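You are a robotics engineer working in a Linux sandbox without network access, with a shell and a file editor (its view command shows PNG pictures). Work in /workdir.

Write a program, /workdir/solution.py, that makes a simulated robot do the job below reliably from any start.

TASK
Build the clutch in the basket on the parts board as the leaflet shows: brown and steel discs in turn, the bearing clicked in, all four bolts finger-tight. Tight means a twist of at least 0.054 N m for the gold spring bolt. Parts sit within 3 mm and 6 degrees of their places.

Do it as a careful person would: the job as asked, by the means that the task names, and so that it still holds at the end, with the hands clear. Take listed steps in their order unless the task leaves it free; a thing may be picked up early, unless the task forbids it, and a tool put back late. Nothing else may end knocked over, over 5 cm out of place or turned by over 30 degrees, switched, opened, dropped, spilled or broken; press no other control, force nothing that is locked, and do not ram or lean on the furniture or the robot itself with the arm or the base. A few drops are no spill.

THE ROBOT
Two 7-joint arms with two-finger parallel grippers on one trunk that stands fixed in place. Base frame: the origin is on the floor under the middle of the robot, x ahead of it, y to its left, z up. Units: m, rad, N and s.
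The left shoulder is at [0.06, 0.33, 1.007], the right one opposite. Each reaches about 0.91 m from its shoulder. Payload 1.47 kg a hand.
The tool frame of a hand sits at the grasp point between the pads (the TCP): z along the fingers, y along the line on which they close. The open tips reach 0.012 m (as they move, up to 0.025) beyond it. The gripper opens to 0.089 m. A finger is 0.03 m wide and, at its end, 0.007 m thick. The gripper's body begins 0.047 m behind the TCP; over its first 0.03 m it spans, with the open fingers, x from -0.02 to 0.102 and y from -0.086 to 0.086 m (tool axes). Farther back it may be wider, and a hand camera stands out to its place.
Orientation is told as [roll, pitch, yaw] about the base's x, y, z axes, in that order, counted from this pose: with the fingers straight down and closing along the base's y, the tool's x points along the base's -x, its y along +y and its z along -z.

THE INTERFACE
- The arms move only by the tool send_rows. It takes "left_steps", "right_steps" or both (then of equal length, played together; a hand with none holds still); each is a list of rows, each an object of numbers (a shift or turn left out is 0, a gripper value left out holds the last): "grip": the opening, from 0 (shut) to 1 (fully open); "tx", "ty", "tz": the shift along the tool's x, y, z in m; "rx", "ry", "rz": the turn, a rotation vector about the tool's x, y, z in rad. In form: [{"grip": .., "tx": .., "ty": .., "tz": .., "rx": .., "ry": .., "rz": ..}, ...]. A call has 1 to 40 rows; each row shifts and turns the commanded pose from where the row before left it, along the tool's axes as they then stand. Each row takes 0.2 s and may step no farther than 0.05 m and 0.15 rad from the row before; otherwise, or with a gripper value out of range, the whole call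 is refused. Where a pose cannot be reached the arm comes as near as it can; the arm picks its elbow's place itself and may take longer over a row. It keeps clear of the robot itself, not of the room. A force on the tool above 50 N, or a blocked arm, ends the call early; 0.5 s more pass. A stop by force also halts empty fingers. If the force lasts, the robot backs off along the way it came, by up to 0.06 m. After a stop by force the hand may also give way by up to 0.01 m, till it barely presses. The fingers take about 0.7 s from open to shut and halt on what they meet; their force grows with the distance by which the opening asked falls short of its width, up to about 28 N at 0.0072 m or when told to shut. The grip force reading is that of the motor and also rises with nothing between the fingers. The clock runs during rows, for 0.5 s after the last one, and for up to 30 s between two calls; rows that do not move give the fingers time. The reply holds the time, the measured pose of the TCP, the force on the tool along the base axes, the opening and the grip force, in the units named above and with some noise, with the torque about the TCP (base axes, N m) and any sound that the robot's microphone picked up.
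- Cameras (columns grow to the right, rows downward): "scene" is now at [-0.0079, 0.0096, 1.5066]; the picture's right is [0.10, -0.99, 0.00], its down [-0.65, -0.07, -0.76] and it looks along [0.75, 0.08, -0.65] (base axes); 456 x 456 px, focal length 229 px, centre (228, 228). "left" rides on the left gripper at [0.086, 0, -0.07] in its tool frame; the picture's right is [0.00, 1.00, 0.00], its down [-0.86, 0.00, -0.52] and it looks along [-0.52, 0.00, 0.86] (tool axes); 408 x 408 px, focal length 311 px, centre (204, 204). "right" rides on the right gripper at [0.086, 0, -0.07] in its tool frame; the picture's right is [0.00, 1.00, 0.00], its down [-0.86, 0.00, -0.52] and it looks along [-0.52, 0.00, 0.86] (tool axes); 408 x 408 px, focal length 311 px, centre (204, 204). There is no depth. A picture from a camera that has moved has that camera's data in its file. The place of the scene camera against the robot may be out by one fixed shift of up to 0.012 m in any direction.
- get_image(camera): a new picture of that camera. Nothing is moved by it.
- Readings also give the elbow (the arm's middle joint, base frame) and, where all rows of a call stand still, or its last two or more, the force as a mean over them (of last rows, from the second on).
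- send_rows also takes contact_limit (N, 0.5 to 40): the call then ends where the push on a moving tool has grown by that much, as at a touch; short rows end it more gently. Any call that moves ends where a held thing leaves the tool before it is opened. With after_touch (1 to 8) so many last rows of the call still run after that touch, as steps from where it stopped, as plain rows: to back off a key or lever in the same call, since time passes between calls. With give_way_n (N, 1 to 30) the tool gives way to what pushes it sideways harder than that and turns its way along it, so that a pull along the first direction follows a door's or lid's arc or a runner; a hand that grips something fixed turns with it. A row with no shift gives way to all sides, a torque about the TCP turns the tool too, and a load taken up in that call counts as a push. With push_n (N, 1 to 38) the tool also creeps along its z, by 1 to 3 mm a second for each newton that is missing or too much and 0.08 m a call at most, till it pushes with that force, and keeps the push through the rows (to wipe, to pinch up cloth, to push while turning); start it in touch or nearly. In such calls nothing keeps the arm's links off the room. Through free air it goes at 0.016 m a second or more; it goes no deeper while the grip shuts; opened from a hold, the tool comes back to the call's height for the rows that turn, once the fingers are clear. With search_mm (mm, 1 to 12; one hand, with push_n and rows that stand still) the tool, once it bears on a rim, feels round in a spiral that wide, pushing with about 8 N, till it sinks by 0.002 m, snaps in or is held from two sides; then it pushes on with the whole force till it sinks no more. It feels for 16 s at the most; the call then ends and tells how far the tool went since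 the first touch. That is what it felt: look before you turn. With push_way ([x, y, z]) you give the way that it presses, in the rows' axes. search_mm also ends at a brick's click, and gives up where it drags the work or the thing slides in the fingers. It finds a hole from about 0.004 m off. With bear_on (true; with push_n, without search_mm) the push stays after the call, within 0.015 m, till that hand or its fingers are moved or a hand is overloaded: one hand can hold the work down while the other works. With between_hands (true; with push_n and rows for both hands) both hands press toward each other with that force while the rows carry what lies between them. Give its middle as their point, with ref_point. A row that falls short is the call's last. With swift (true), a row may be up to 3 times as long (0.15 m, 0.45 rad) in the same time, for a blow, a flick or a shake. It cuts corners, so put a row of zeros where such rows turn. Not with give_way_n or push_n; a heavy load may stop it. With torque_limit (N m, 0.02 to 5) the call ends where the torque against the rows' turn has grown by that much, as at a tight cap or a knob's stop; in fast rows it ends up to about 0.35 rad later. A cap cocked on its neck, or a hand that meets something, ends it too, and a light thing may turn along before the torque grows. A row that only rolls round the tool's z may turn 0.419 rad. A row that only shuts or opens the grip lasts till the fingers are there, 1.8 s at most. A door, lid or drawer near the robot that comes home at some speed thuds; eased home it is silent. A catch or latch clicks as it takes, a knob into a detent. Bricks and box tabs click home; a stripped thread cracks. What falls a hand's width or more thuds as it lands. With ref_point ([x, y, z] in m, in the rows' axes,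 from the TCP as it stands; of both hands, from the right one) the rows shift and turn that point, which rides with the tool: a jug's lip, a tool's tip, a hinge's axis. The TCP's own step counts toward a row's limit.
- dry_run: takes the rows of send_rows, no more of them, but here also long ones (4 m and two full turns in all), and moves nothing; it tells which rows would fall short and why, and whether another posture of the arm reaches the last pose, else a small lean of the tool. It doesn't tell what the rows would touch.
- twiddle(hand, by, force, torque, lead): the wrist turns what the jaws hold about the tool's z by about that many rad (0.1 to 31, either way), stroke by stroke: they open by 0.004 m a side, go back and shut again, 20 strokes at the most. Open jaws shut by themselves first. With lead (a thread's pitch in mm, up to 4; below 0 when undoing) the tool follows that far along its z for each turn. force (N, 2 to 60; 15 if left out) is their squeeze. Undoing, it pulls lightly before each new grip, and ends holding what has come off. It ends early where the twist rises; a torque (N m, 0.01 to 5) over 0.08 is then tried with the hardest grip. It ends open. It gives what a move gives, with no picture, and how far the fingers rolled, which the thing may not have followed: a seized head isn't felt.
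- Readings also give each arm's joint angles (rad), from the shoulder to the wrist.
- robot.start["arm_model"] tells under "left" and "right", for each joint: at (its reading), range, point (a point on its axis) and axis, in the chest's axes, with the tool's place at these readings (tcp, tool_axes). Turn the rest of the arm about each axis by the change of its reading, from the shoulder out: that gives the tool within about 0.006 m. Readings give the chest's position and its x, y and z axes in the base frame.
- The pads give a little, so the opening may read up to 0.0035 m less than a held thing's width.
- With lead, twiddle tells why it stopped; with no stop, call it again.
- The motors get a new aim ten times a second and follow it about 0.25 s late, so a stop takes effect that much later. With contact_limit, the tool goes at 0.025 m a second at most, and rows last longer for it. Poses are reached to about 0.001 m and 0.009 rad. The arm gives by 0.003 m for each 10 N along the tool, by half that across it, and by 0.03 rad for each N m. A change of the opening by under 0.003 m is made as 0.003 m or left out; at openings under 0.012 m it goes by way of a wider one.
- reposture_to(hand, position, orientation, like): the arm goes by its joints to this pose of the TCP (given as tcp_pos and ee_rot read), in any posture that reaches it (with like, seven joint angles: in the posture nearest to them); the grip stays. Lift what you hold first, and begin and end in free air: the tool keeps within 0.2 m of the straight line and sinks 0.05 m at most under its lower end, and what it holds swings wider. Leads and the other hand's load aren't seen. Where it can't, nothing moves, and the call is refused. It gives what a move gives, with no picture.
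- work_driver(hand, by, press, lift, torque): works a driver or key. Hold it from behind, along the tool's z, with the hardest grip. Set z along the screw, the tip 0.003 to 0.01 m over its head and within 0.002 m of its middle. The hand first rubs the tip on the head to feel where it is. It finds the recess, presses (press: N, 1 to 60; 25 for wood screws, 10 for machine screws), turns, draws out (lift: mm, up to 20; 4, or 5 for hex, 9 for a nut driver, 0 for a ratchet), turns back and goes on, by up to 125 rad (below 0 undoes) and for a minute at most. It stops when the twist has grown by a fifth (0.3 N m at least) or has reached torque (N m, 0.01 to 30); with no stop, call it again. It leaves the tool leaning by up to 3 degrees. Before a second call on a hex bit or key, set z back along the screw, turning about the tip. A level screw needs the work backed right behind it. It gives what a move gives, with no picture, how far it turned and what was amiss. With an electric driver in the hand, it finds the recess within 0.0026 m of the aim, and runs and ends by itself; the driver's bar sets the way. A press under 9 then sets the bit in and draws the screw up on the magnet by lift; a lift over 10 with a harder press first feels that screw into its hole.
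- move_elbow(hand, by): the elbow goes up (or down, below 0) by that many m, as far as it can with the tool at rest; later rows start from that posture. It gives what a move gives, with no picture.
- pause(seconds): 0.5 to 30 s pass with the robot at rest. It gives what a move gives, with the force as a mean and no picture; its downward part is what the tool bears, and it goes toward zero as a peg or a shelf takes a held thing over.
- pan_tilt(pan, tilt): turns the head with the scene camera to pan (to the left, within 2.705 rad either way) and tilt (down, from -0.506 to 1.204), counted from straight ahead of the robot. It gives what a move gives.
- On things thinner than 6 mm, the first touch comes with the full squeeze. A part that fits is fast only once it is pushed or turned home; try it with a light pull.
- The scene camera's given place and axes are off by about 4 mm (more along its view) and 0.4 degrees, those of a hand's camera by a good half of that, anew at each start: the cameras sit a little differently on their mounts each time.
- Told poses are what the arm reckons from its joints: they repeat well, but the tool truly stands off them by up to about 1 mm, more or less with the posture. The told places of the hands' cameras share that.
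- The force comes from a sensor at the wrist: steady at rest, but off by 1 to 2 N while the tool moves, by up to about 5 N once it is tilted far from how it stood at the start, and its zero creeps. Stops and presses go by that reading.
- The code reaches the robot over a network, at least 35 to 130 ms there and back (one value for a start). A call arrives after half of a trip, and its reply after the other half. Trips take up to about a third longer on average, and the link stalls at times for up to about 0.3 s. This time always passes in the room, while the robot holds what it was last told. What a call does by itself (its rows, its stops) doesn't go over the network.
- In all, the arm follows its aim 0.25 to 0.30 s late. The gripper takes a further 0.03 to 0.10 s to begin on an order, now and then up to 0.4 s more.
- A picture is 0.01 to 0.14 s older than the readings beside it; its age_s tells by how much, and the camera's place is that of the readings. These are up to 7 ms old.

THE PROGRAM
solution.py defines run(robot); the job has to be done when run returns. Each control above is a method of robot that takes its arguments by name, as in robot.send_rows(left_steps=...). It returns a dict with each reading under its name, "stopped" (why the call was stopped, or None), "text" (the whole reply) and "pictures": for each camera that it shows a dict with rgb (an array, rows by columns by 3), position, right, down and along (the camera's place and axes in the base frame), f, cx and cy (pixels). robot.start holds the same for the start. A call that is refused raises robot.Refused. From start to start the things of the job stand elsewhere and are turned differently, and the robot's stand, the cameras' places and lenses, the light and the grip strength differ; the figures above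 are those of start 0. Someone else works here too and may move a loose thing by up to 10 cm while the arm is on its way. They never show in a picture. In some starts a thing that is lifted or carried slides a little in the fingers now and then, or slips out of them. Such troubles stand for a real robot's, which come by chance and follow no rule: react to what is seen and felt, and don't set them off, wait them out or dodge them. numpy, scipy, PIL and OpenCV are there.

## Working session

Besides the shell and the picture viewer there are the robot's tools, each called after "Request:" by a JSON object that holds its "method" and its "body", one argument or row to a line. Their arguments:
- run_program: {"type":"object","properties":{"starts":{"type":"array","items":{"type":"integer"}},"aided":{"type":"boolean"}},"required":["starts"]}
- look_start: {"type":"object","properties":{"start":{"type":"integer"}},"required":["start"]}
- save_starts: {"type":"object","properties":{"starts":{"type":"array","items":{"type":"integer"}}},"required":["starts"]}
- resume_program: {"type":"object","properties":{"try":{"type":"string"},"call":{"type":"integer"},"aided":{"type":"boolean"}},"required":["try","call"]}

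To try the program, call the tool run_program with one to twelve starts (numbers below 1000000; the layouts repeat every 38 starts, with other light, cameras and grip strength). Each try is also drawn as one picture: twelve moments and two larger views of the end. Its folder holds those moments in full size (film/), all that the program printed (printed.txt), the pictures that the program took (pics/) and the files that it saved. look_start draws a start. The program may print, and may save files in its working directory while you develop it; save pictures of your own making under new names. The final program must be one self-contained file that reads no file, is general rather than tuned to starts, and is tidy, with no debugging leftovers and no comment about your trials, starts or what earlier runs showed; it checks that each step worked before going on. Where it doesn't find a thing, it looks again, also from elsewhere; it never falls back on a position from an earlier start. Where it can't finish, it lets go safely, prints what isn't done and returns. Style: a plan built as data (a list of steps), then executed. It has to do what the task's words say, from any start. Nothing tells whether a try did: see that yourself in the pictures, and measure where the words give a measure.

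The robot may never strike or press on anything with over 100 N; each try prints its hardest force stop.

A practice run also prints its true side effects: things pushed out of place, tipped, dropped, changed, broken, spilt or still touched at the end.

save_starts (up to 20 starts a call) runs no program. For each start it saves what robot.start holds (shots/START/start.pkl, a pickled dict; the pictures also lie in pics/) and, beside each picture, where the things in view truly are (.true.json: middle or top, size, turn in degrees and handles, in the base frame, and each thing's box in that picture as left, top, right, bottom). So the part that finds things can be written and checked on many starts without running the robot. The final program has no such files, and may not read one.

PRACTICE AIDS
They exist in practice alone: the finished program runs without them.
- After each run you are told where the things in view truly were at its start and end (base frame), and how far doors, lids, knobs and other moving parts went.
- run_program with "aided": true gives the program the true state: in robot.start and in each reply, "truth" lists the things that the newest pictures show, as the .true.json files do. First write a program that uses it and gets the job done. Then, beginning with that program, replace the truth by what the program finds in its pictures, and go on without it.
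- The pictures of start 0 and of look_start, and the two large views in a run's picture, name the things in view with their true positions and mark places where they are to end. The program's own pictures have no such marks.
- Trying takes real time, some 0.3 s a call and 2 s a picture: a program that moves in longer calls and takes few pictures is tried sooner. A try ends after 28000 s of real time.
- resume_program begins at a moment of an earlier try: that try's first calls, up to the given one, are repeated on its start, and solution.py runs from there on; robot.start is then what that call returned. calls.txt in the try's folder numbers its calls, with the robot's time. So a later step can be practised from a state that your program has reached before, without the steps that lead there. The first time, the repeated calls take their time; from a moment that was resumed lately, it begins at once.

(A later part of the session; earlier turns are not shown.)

```bash
cd /workdir && cat src/a_geometry.py src/b_things.py src/c_arm.py
```

```text
"""Builds the clutch of the leaflet in the basket on the parts board.

The job is a list of steps (PLAN, at the end of the file). Each step finds its part with the
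cameras, fits it, and checks the result before the next one begins.

Poses are 4 x 4 matrices in the robot's base frame. Lengths are in m and angles in rad.
"""
import contextlib
import copy
import functools
import itertools
from dataclasses import dataclass, field, replace

import cv2
import numpy as np
from scipy.spatial.transform import Rotation

MM = 0.001
DEG = np.pi / 180
X, Y, Z = np.eye(3)


class Setback(Exception):
    """A try at a step went wrong in a way that another try may mend."""


# --------------------------------------------------------------------------- geometry

def norm(v):
    return np.linalg.norm(v, axis=-1)


def unit(v):
    return np.asarray(v, float) / norm(v)[..., None]


def pose(position=(0, 0, 0), axes=np.eye(3)):
    result = np.eye(4)
    result[:3, :3], result[:3, 3] = axes, position
    return result


def shift(x=0.0, y=0.0, z=0.0):
    return pose((x, y, z))


def spin(axis, angle=1.0):
    return pose(axes=Rotation.from_rotvec(np.asarray(axis, float) * angle).as_matrix())


def level(x, y, z, yaw=0.0):
    return shift(x, y, z) @ spin(Z, yaw)


def aligned(position, z_axis, y_axis):
    """The pose with this z axis whose y axis comes nearest to y_axis."""
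    x_axis = unit(np.cross(y_axis, z_axis))
    return pose(position, np.array([x_axis, np.cross(unit(z_axis), x_axis), unit(z_axis)]).T)


def moved(poses, by):
    result = np.array(poses)
    result[..., :3, 3] += by
    return result


def inverse(poses):
    return np.linalg.inv(poses)


def carry(poses, points):
    """Points (n, 3), given in the frame of each pose, in the frame that the poses are given in."""
    return points @ poses[..., :3, :3].swapaxes(-1, -2) + poses[..., None, :3, 3]


def rotation_vector(poses):
    return Rotation.from_matrix(poses[..., :3, :3]).as_rotvec()


def yaw_of(poses):
    return np.arctan2(poses[..., 1, 0], poses[..., 0, 0])


def tilt_of(poses):
    return np.arccos(np.clip(poses[..., 2, 2], -1, 1))


def heading(angle):
    return np.stack([np.cos(angle), np.sin(angle), np.zeros_like(angle)], -1)


def wrapped(angle, period=2 * np.pi):
    return (angle + period / 2) % period - period / 2


def between(start, end, step=0.04, turn=0.14):
    """Evenly spaced poses on the straight way from start (left out) to end."""
    way, rotation = end[:3, 3] - start[:3, 3], rotation_vector(inverse(start) @ end)
    count = int(np.ceil(max(norm(way) / step, norm(rotation) / turn, 1) - 1e-9))
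    return [moved(start @ spin(rotation, k / count), way * k / count) for k in range(1, count + 1)]


def edge_points(xs, ys, zs, spacing):
    """Points on the edges of a box."""
    sides = [np.linspace(a, b, int(np.ceil(abs(b - a) / spacing)) + 1) for a, b in (xs, ys, zs)]
    grid = np.stack(np.meshgrid(*sides), -1).reshape(-1, 3)
    return grid[((grid == grid.min(0)) | (grid == grid.max(0))).sum(1) > 1]


def circle(radius, z=0.0, count=24, x=0.0, y=0.0):
    return heading(np.arange(count) * 2 * np.pi / count) * radius + (x, y, z)


def ramp(values, zero, one):
    return np.clip((values - zero) / (one - zero), 0, 1)


def grid_points(xs, ys):
    return np.stack(np.meshgrid(xs, ys, [0.0], indexing="ij"), -1)[:, :, 0]


def ticks(half, step):
    return np.arange(-round(half / step), round(half / step) + 1) * step

# --------------------------------------------------------------------------- the things of the job
# The board's frame and the basket's frame have their origin in the middle of the mat's top, with
# x pointing away from the front edge. A part's frame has z along its axis, from its lower end up.

MAT_HEIGHT = 0.754  # above the floor; refined by touch
MAT_HALF = 80 * MM
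BOARD_TOP, TABLE_TOP = -2 * MM, -14 * MM
BOARD_X, BOARD_Y = (-0.15, 0.13), (-0.35, 0.29)
FURNITURE = [  # x from, x to, y from, y to, top
    (*BOARD_X, *BOARD_Y, BOARD_TOP),
    (-MAT_HALF, MAT_HALF, -MAT_HALF, MAT_HALF, 0.0),
    (-0.140, 0.120, 0.148, 0.268, 0.023),  # disc rack
    (-0.109, -0.081, -0.316, -0.114, 0.017),  # bolt rail
    (0.022, 0.058, -0.308, -0.272, 0.011),  # pin block
    *[(-0.036, -0.024, y - 0.006, y + 0.006, 0.007) for y in (-0.14, -0.19, -0.24, -0.29)],  # pegs
    (-0.90, 0.70, -0.90, -0.72, 2.0),  # wall
]
WOOD = np.array([0.2, -0.33])  # the board's colour: logs of red and of blue over green
LEAFLET_HALF, LEAFLET_DEPTH, LEAFLET_HEIGHT = 0.21, 0.193, 0.265

WALL_INSIDE, WALL_OUTSIDE, WALL_TOP, SLOT_HALF = 56 * MM, 60.6 * MM, 46 * MM, 9.4 * MM
GEAR_RADIUS, GEAR_TOP = 69 * MM, 9 * MM
HUB_INSIDE, HUB_OUTSIDE, HUB_TOP = 39.5 * MM, 44.5 * MM, 34.5 * MM
SHAFT_TOP, STACK_FLOOR = 30 * MM, 19.5 * MM
POST_RADIUS, POST_HOLE, POST_TOP = 4.5 * MM, 2.65 * MM, 56 * MM
POSTS = 27 * MM * heading(np.array([45, -135, -45, 135]) * DEG)
DISC_INSIDE, DISC_OUTSIDE, TAB_HALF = 45.8 * MM, 54.4 * MM, 7 * MM
PLATE_FACE, CUP_RADIUS, BOSS_RADIUS = 15.2 * MM, 9.7 * MM, 16.5 * MM


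@dataclass(frozen=True)
class Kind:
    name: str
    cylinders: tuple  # along the axis, in mm: from, to, radius
    patch: float = 0.0  # the area of its colour in a picture from above, in square mm
    handles: tuple = (0,)  # the cylinders that may be gripped
    opening: float = 16 * MM  # of the fingers, when they come down round it
    rests: tuple = ((0, (0,)),)  # tilts at which it can lie, each with tilts from which it settles there
    hole: float = 0.0  # the inner radius, if it is a ring

    @property
    def body(self):
        return np.array(self.cylinders) * MM

    @property
    def length(self):
        return self.body[-1, 1]

    @property
    def radius(self):
        return self.body[:, 2].max()

    def rims(self, count=24):
        """For each cylinder, points round its two ends."""
        return np.array([np.vstack([circle(r, low, count), circle(r, high, count)]) for low, high, r in self.body])


BROWN = Kind("brown disc", ((0, 3, 62),), hole=DISC_INSIDE)
STEEL = Kind("steel disc", ((0, 1.6, 54.2),), hole=DISC_INSIDE)
PLATE = Kind("pressure plate", ((0, 12, 39), (12, 15.5, 54), (15.5, 26, 16.5)), 9000, (2,), 46 * MM)
BEARING = Kind("bearing", ((0, 8, 13),), 520, (0,), 35 * MM, ((0, (0,)), (90, (90,))))
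SEAL = Kind("bearing's blue seal", ((7.8, 8, 10.8),), 330)
SPRING = Kind("spring", ((0, 28, 8.8),), 420, (0,), 27 * MM, ((0, (0, 15)), (90, (90,))))
BOLT = Kind("bolt", ((0, 12, 3), (12, 14, 10), (14, 22, 5.4)), 300, (0, 1, 2), 27 * MM,
            ((0, (0,)), (60, (60, 68)), (122, (122, 137))))
PIN = Kind("lifter pin", ((0, 1.5, 3.7), (1.5, 8, 4.5), (8, 18, 7), (18, 19, 6.2)), 200, (2,), 23 * MM,
           ((0, (0,)), (90, (90, 105, 120))))

RACK_Y = 0.208
RACK = [(BROWN, x, 0.056) for x in (-0.010, -0.046, -0.082, -0.118)] + [(STEEL, x, 0.051) for x in (0.026, 0.062, 0.098)]


@dataclass(eq=False)
class Part:
    kind: Kind
    pose: np.ndarray
    shots: list = field(default_factory=list)  # close pictures of it as it lies now
    known: bool = True  # whether the pose is more than a guess
    misses: int = 0  # how often the hand has gone for it in vain

    @property
    def middle(self):
        return self.pose[:3, 3] + self.pose[:3, 2] * self.kind.length / 2


class Bench:
    """What is known of the work place, and the room that it leaves for the arms."""

    CORNER, CELLS = np.array([-0.7, -0.9]), (1300, 1600)

    def __init__(self, board, leaflet=None):
        self.board, self.basket = board, board
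        self.leaflet = board @ shift(0.17) if leaflet is None else leaflet  # the middle of its front edge
        self.loose = []  # Parts, with poses in the base frame
        self.fitted = []  # Parts, with poses in the basket's frame

    def set_board(self, board):
        """Takes the board to be at this pose, with the discs in its rack."""
        self.__init__(board)
        for kind, slot, height in RACK:
            self.loose.append(Part(kind, board @ shift(slot, RACK_Y, height) @ spin(Y, 90 * DEG)
                                   @ level(0, 0, -kind.length / 2, 22.5 * DEG)))

    def note_lost(self, kind, point):
        """Notes that a part lies somewhere under a point, in a way that isn't known yet."""
        below = point - self.heights().gap(point, -4) * Z
        self.loose.insert(0, Part(kind, pose(below), known=False))

    def note_unfitted(self):
        """Notes that the last part fitted isn't in its seat after all."""
        part = self.fitted.pop()
        self.loose.insert(0, Part(part.kind, self.basket @ part.pose))

    def is_last_fitted(self, kind, seat):
        return self.fitted[-1].kind is kind and norm((self.fitted[-1].pose[:3, 3] - seat)[:2]) < MM

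    def with_only(self, *loose):
        other = copy.copy(self)
        other.loose = list(loose)
        return other

    def assembly(self):
        """The fitted parts, with poses in the base frame."""
        return [Part(part.kind, self.basket @ part.pose) for part in self.fitted]

    def is_in_basket(self, point, within=15 * MM):
        return norm((point - self.basket[:3, 3])[:2]) < within

    def is_open(self, point, kind):
        """Whether a part of this kind can be told from its surroundings at a point."""
        local, on_leaflet = carry(inverse(self.board), point[None])[0], carry(inverse(self.leaflet), point[None])[0]
        if norm(local[:2]) < GEAR_RADIUS:
            return kind in (SPRING, BOLT) and any(part.kind is PLATE for part in self.fitted)
        return (rectangle_mask(local, (-0.21, 0.35), (-0.55, 0.14)) and local[2] < 0.05
                and not rectangle_mask(on_leaflet, (-0.008, LEAFLET_DEPTH), (-LEAFLET_HALF - 0.008, LEAFLET_HALF + 0.008)))

    def free_spots(self, kind, room):
        """Up to two flat spots on the board with room for a part, as near to the robot as may be."""
        spots = carry(self.board, grid_points(np.arange(-0.138, 0.12, 0.01), np.arange(-0.34, 0.12, 0.01)).reshape(-1, 3))
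        free = sum(room.gap(spots, round(kind.radius / MM) + extra) > -0.5 * MM for extra in (8, 16, 24, 32, 45, 60))
        flat = np.abs(room.gap(spots, -9) - room.gap(spots, 9)) < 0.5 * MM
        far = np.hypot(spots[:, 0] - 0.06, np.abs(spots[:, 1]) + 0.33)  # from the farther shoulder
        costs = np.where(flat & (free > 0), 8 * np.maximum(far, 0.55) - 0.5 * free, np.inf)
        chosen = []
        while len(chosen) < 2 and np.isfinite(costs.min()):
            chosen.append(spots[costs.argmin()])
            costs[norm(spots - chosen[-1]) < 0.12] = np.inf
        return chosen

    def heights(self, without=None):
        """A map of the highest thing over each square millimetre, in the board's frame."""
        grid = np.full(self.CELLS, TABLE_TOP, np.float32)
        to_board = inverse(self.board)

        def raise_to(outline, top):
            cells = np.round((outline[:, 1::-1] - self.CORNER[::-1]) / MM).astype(np.int32)
            cells = np.clip(cells, 0, np.array(self.CELLS[::-1]) - 1)
            column, row, columns, rows = cv2.boundingRect(cells)
            inside = np.zeros((rows, columns), np.uint8)
            cv2.fillConvexPoly(inside, cv2.convexHull(cells - (column, row)), 1)
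            patch = grid[row:row + rows, column:column + columns]
            np.maximum(patch, top, out=patch, where=inside > 0)

        def raise_ring(where, inner, outer, top):
            rims = carry(where, np.array([circle(radius, z, 48) for radius in (inner, outer) for z in (0, top)]))
            for k in range(48):
                piece = rims[:, [k - 1, k]].reshape(-1, 3)
                raise_to(piece, piece[:, 2].max())

        for x0, x1, y0, y1, top in FURNITURE:
            raise_to(grid_points((x0, x1), (y0, y1)).reshape(-1, 3), top)
        for share in np.arange(0, 1, 0.05):
            xs, ys = np.array([share, 2 - share]) * LEAFLET_DEPTH / 2, np.array([-1, 1]) * (LEAFLET_HALF + 0.012)
            raise_to(carry(to_board @ self.leaflet, grid_points(xs, ys).reshape(-1, 3)), share * LEAFLET_HEIGHT + 0.01)
        basket = to_board @ self.basket
        for radius, top in (GEAR_RADIUS, GEAR_TOP), (WALL_OUTSIDE, STACK_FLOOR), (HUB_OUTSIDE, SHAFT_TOP):
            raise_to(carry(basket, circle(radius)), top)
        raise_ring(basket, HUB_INSIDE, HUB_OUTSIDE, HUB_TOP)
        raise_ring(basket, WALL_INSIDE, WALL_OUTSIDE, WALL_TOP)
        for x, y, _ in POSTS:
            raise_to(carry(basket, circle(POST_RADIUS, x=x, y=y)), POST_TOP)
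        for part in self.assembly() + [part for part in self.loose if part is not without]:
            if part.kind.hole:
                raise_ring(to_board @ part.pose, part.kind.hole, part.kind.radius, part.kind.length)
            else:
                for rims in carry(to_board @ part.pose, part.kind.rims()):
                    raise_to(rims, rims[:, 2].max())
        return HeightMap(grid, to_board, self.CORNER)


class HeightMap:
    def __init__(self, grid, to_board, corner):
        self.grids, self.to_board, self.corner = {0: grid}, to_board, corner

    def gap(self, points, berth=0):
        """How far each point is above the highest (or, below 0, lowest) within berth (mm) of it."""
        if berth not in self.grids:
            brush = cv2.getStructuringElement(cv2.MORPH_ELLIPSE if berth < 5 else cv2.MORPH_RECT, (2 * abs(berth) + 1,) * 2)
            self.grids[berth] = (cv2.dilate if berth > 0 else cv2.erode)(self.grids[0], brush)
        grid = self.grids[berth]
        local = points @ self.to_board[:3, :3].T + self.to_board[:3, 3]
        cells = np.clip(np.round((local[..., :2] - self.corner) / MM).astype(int), 0, np.array(grid.shape) - 1)
        return local[..., 2] - grid[cells[..., 0], cells[..., 1]]

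    def finger_gap(self, tools, width, berth):
        """For each tool pose, how far the fingers could sink before they touch something."""
        return self.gap(carry(tools, finger_points(width)), berth).min(-1)

    def hand_gap(self, tools, width, berth):
        """The same for the whole hand."""
        body = self.gap(carry(tools, body_points(width)), berth + 7).min(-1) - 4 * MM
        return np.minimum(self.finger_gap(tools, width, berth), body)

    def resting(self, kind, where):
        """A part's pose, raised or lowered so that it just stands on what is under it."""
        return moved(where, -self.gap(carry(where, kind.rims().reshape(-1, 3)), -3).min() * Z)

    def arm_gap(self, joints):
        """The same for the links between the given joint positions."""
        shares = np.linspace(0, 1, 5)[:, None, None, None]
        points = joints[:, 2:6] * shares + joints[:, 3:7] * (1 - shares)
        return self.gap(points, 62).min((0, 2)) - 62 * MM


# --------------------------------------------------------------------------- the arms

FULL_OPENING = 89 * MM
PAD_HALF = 15 * MM
HAND_DOWN = np.diag([-1.0, 1.0, -1.0])
CAMERA_ON_TOOL = aligned((0.0857, 0, -0.0702), (-0.5175, 0, 0.8557), (-0.8557, 0, -0.5175))
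HAND_BODY = [((-0.024, 0.024), (-0.053, 0.053), (-0.070, -0.047)),
< truncated lines 356-402 >
... rotation = self.points[0], np.eye(3)
        for j, skew in enumerate(self.skew):
            axes[:, j] = rotation @ self.axes[j]
            turn = turns[:, j, None, None]
            rotation = rotation @ (np.eye(3) + np.sin(turn) * skew + (1 - np.cos(turn)) * (skew @ skew))
            joints[:, j + 1] = joints[:, j] + rotation @ (self.points[j + 1] - self.points[j])
        tools = np.tile(np.eye(4), (len(turns), 1, 1))
        tools[:, :3, :3], tools[:, :3, 3] = rotation @ self.tool_axes, joints[:, 7]
        return joints, axes, tools

    def approach(self, angles, goals, rounds, ease=np.ones(7), damping=1e-5):
        """Least joint motion toward the goals; returns the postures and what is left to go."""
        for _ in range(rounds + 1):
            joints, axes, tools = self.forward(angles)
            turn = rotation_vector(goals[..., :3, :3] @ tools[:, :3, :3].swapaxes(1, 2))
            error = np.hstack([goals[..., :3, 3] - tools[:, :3, 3], turn])
            lever = np.concatenate([np.cross(axes, joints[:, 7:] - joints[:, :7]), axes], 2)
            eased = lever * ease[:, None]
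            change = (eased @ np.linalg.solve(lever.swapaxes(1, 2) @ eased + damping * np.eye(6), error[..., None]))[..., 0]
            angles = angles + change / np.maximum(1, np.abs(change / np.sqrt(ease)).max(1, keepdims=True) / 0.4)
        return angles, norm(error[:, :3]) + 0.2 * norm(error[:, 3:])

    def follow(self, angles, path):
        """The postures that the arm goes through along a path of tool poses, and the worst miss."""
        postures, worst = [], 0.0
        for goal in path:
            angles, miss = self.approach(np.atleast_2d(angles), goal, 3)
            postures.append(angles[0])
            worst = max(worst, miss[0])
        return np.array(postures), worst

    def strain(self, angles, room):
        """A cost for postures near a joint's limit, full stretch, a flat wrist or the furniture."""
        def short(value, enough, scale):
            return (np.maximum(0, enough - value) / scale) ** 2
        joints = self.forward(angles)[0]
        margin = np.minimum(angles - self.low, self.high - angles).min(1)
        off_trunk = np.maximum(joints[:, 5:, 0] - 0.2, np.abs(joints[:, 5:, 1]) - 0.28).min(1)
        return (short(margin, 0.55, 0.25) + short(angles[:, 3], 0.85, 0.3) + short(off_trunk, 0.03, 0.03)
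                + short(room.arm_gap(joints), 0.03, 0.012) + 0.3 * short(angles[:, 5], 0.4, 0.6)
                + 0.15 * angles[:, 2] ** 2 + 0.08 * angles[:, 4] ** 2)

    def solve(self, goals, room):
        """The easiest posture for each tool pose and its strain, which is infinite out of reach."""
        best, least = np.zeros((len(goals), 7)), np.full(len(goals), np.inf)
        wrists = goals[:, :3, 3] - 0.247 * goals[:, :3, 2] - self.shoulder
        near = np.flatnonzero(norm(wrists) < 0.73)
        if not len(near):
            return best, least
        hand = np.sign(self.axes[0, 2])
        for swivel in (0.0, -0.8, 0.8):
            angles = np.tile([0, 0.2, swivel, 1.8, 0, 1.0, 0], (len(near), 1))
            angles[:, 0] = hand * np.arctan2(wrists[near, 1], wrists[near, 0]) - 0.7 * swivel
            angles, _ = self.approach(angles, goals[near], 8, np.array([1, 1, 0.02, 1, 1, 1, 30]), 2e-3)
            angles[:, 3] = np.maximum(angles[:, 3], 0.6)
            angles, miss = self.approach(angles, goals[near], 7, np.array([1, 1, 0.1, 1, 1, 1, 1]))
            angles[:, 6] = wrapped(angles[:, 6])
            strain = np.where((miss < 0.3 * MM) & (angles[:, 3] > 0.45), self.strain(angles, room), np.inf)
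            better = strain < np.minimum(least[near], TOO_STRAINED)
            best[near[better]], least[near[better]] = angles[better], strain[better]
        return best, least


TOO_STRAINED = 3.0
LEFT_THE_TOOL = "the held thing left the tool"


class Arm:
    """One arm with its gripper and camera."""

    def __init__(self, robot, side, readings, bench):
        self.robot, self.side, self.readings, self.bench = robot, side, readings, bench
        chest = pose(readings["chest position"], np.array(readings["chest axes"]).T)
        self.chain = Chain(readings["arm_model"][side], chest)
        self.aim = self.tool
        self.mount = np.eye(4)  # from the camera's told pose to its true one
        self.offsets = []  # from the camera's told place to where the TCP's reading puts it
        self.wood = WOOD  # the board's colour in this camera
        self.load = None  # the held Part, with its pose in the tool's frame
        self.heard = []  # the texts of the replies that told of a sound

    def reading(self, name):
        return np.array(self.readings[f"{self.side}_{name}"])

    @property
    def tool(self):
        return pose(self.reading("tcp_pos"), Rotation.from_euler("xyz", self.reading("ee_rot")).as_matrix() @ HAND_DOWN)

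    @property
    def angles(self):
        return self.reading("joint angles")

    @property
    def width(self):
        return float(self.reading("width"))

    def call(self, control, **arguments):
        reply = getattr(self.robot, control)(**arguments)
        self.readings.update(reply)
        if "heard:" in reply["text"]:
            self.heard.append(reply["text"].split("heard:")[1].splitlines()[0])
        if LEFT_THE_TOOL in (reply["stopped"] or "") and self.load:
            self.bench.note_lost(self.load.kind, Part(self.load.kind, self.tool @ self.load.pose).middle)
            self.load = None
            raise self.halted(reply["stopped"])
        return reply

    def halted(self, reason):
        return Setback(f"the {self.side} arm was stopped: {reason.split(': ')[-1].split(';')[0]}")

    def send(self, rows, **options):
        return self.call("send_rows", **{f"{self.side}_steps": rows}, **options)

    def grip(self, width):
        self.send([{"grip": float(np.clip(width / FULL_OPENING, 0, 1))}])
        return self.width

    def let_go(self, width):
        self.load = None
        self.grip(width)

    def play(self, path, step=0.04, **options):
        """Runs through the tool poses of a path; returns why it was stopped, if it was."""
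        poses = [self.aim]
        for goal in path:
            poses += between(poses[-1], goal, step)
        changes = [inverse(a) @ b for a, b in zip(poses, poses[1:])]
        rows = [dict(zip(("tx", "ty", "tz", "rx", "ry", "rz"), map(float, [*c[:3, 3], *rotation_vector(c)])))
                for c in changes]
        for first in range(0, len(rows), 40):
            stopped = self.send(rows[first:first + 40], **options)["stopped"]
            if stopped:
                self.aim = self.tool
                if "row's line" in stopped:
                    way = unit(poses[-1][:3, 3] - poses[-2][:3, 3])
                    self.aim = moved(poses[-1], way * (way @ (self.tool - poses[-1])[:3, 3]))
                return stopped
        self.aim = poses[-1]
        return None

    def is_at(self, goal):
        error = inverse(goal) @ self.tool
        return norm(error[:3, 3]) < 1.3 * MM and norm(rotation_vector(error)) < 0.7 * DEG

    def move(self, *path, step=0.04):
        """Moves through free air to the last pose of a path."""
        for _ in range(3):
            stopped = self.play(path, step)
            if stopped and (LEFT_THE_TOOL not in stopped or len(path) > 3):
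                raise self.halted(stopped)
            if not self.is_at(path[-1]):
                self.call("pause", seconds=0.5)
            if self.is_at(path[-1]):
                return
            self.aim, path = self.tool, path[-1:]
        if norm((self.tool - path[-1])[:3, 3]) > 3 * MM:
            raise Setback(f"the {self.side} arm fell short of its goal")

    def settle(self, goal, step=0.04):
        """Moves to a pose, and then takes out what the arm is off by when it is at rest."""
        self.move(goal, step=step)
        self.call("pause", seconds=0.5)
        self.aim = self.tool
        self.move(goal)

    def rise(self, height, step=0.04):
        self.move(self.lifted(self.aim, self.angles, height)[0][-1], step=step)

    def reaches(self, goal):
        """Whether the straight way to a pose is within reach."""
        postures, miss = self.chain.follow(self.angles, between(self.aim, goal, 0.02))
        return miss < MM and postures[:, 3].min() > 0.5

    def feel(self, goal, force=3.0):
        """Moves gently to a pose; True if the hand touched something on the way."""
        stopped = self.play([goal], 2.5 * MM, contact_limit=force)
        if stopped and "as much as was asked" not in stopped:
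            raise self.halted(stopped)
        return bool(stopped)

    def is_clear(self, path, room):
        """Whether hand and load keep off everything along a path, or no nearer than at its ends."""
        path = np.array(path)
        for berth in 6, 0:
            gaps = room.hand_gap(path, self.width, berth)
            if self.load:
                rims = self.load.kind.rims(96).reshape(-1, 3)
                gaps = np.minimum(gaps, room.gap(carry(path @ self.load.pose, rims), berth).min(1))
            if gaps.min() < min(10 * MM, max(0, gaps[0]), max(0, gaps[-1])) - 0.5 * MM and (berth == 0 or min(gaps[0], gaps[-1]) > 0):
                return False
        return True

    def lifted(self, tool, angles, height):
        """The way up from a pose, drawn toward the shoulder where the reach would not do."""
        inward = unit((self.chain.shoulder - tool[:3, 3]) * (1, 1, 0))
        for draw in (0.0, 0.3, 0.7):
            way = between(tool, moved(tool, height * (Z + draw * inward)), 0.02)
            postures, miss = self.chain.follow(angles, way)
            if miss < MM and postures[-1, 3] > min(0.5 if height < 0.025 else 0.6, angles[3] - 0.02):
                break
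        return way, postures[-1]

    def travel(self, goal, angles=None, width=None):
        """Goes over all that is in the way to a tool pose, arriving in about the given posture."""
        if width is not None:
            self.travel(goal, angles)
            if abs(self.width - width) > MM:
                self.grip(width)
            return
        room = self.bench.heights()
        if angles is None:
            (angles,), (strain,) = self.chain.solve(goal[None], room)
            if np.isinf(strain):
                raise Setback(f"the {self.side} arm can't reach where it has to go")
        origin = self.aim, self.angles
        for height in (0.0, 0.02, 0.04, 0.07, 0.10, 0.14, 0.19):
            up, start = self.lifted(*origin, height)
            down, end = self.lifted(goal, angles, height)
            line = np.linspace(start, end, int(np.abs(end - start).max() / 0.04) + 2)
            joints, _, across = self.chain.forward(line)
            across = [up[-1], *across[1:-1], down[-1]]
            if not self.is_clear(across, room) or room.arm_gap(joints).min() < 0:
                continue
            across = spaced(across)
            postures, miss = self.chain.follow(start, across)
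            strain, planned = self.chain.strain(postures, room), self.chain.strain(line, room)
            if miss < MM and strain.max() < planned.max() + 1.5 and strain[-1] < planned[-1] + 0.5:
                return self.move(*[up[-1]] * (height > 0), *across, *[goal] * (height > 0))
            if height >= 0.07 and self.repose(up[-1], down[-1], end):
                return self.move(goal)
        raise Setback(f"the {self.side} arm finds no free way")

    def repose(self, start, goal, angles):
        """Goes from start to goal by the joints, into the given posture; False if the robot won't."""
        self.move(start)
        orientation = Rotation.from_matrix(goal[:3, :3] @ HAND_DOWN).as_euler("xyz")
        try:
            stopped = self.call("reposture_to", hand=self.side, position=goal[:3, 3].tolist(),
                                orientation=orientation.tolist(), like=angles.tolist())["stopped"]
        except self.robot.Refused:
            return False
        self.aim = self.tool if stopped else goal
        if stopped:
            raise self.halted(stopped)
        return True

    def park(self):
        """Takes the hand out of the other arm's way."""
        inward = np.arange(0, 70, 10) * DEG
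        ways = yaw_of(self.bench.board) + np.sign(self.chain.shoulder[1]) * (45 * DEG - inward)
        spots = np.array([pose(self.chain.shoulder + 0.32 * heading(way), HAND_DOWN) @ spin(Z, np.pi - way) for way in ways])
        _, spot, angles = self.best_of(spots, 5 * inward)
        if norm((self.tool - spot)[:3, 3]) > 0.1:
            self.travel(spot, angles)

    def best_of(self, tools, costs, checked=True):
        """Of several tool poses, the free one that is easiest to go to: cost, pose and posture."""
        room = self.bench.heights()
        angles, strain = self.chain.solve(tools, room)
        costs = costs + strain + 0.25 * norm(angles - self.angles)
        if checked:
            costs[room.hand_gap(tools, FULL_OPENING, 6) < 12 * MM] = np.inf
        return costs.min(), tools[costs.argmin()], angles[costs.argmin()]

    def view_of(self, target, distance, elevation, unlike=(), normal=None):
        """The easiest way to look at a point, from another side than the given camera places.

        A flat thing with the given normal is not looked at edge on.
        """
        azimuth, slope = np.array(list(itertools.product(np.arange(0, 360, 20), (15, 0, -12, -25)))).T * DEG
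        ahead, pitch = heading(azimuth), (elevation + slope)[:, None]
        along, down = ahead * np.cos(pitch) - Z * np.sin(pitch), ahead * np.sin(pitch) + Z * np.cos(pitch)
        tools = np.array([aligned(target - distance * a, a, d) for a, d in zip(along, down)]) @ inverse(CAMERA_ON_TOOL)
        costs = (slope / (14 * DEG)) ** 2
        sight = target - 6 * MM * Z - along[:, None] * np.arange(25, 150, 3)[:, None] * MM
        costs += 6 * (self.bench.heights().gap(sight, 4).min(1) < 0)
        for eye in unlike:
            costs += 12 * np.maximum(0, along @ unit(target - eye) - 0.7)
        if normal is not None:
            costs += 8 * ramp(np.abs(along @ normal), 0.7, 0.2)
        return self.best_of(tools, costs)

    def shoot(self):
        self.call("pause", seconds=0.5)
        self.aim = self.tool
        picture = self.robot.get_image(camera=self.side)["pictures"][self.side]
        self.offsets.append((self.tool @ CAMERA_ON_TOOL)[:3, 3] - picture["position"])
        return Shot({**picture, "position": picture["position"] + np.mean(self.offsets, 0)}, self)


def spaced(path, step=0.036, turn=0.13):
    """Thins out a dense path (without its first pose) to about one pose for each row."""
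    kept = [path[0]]
    for last, this in zip(path, path[1:]):
        change = inverse(kept[-1]) @ this
        if (norm(change[:3, 3]) > step or norm(rotation_vector(change)) > turn) and last is not kept[-1]:
            kept.append(last)
    return kept[1:] + [path[-1]]
```

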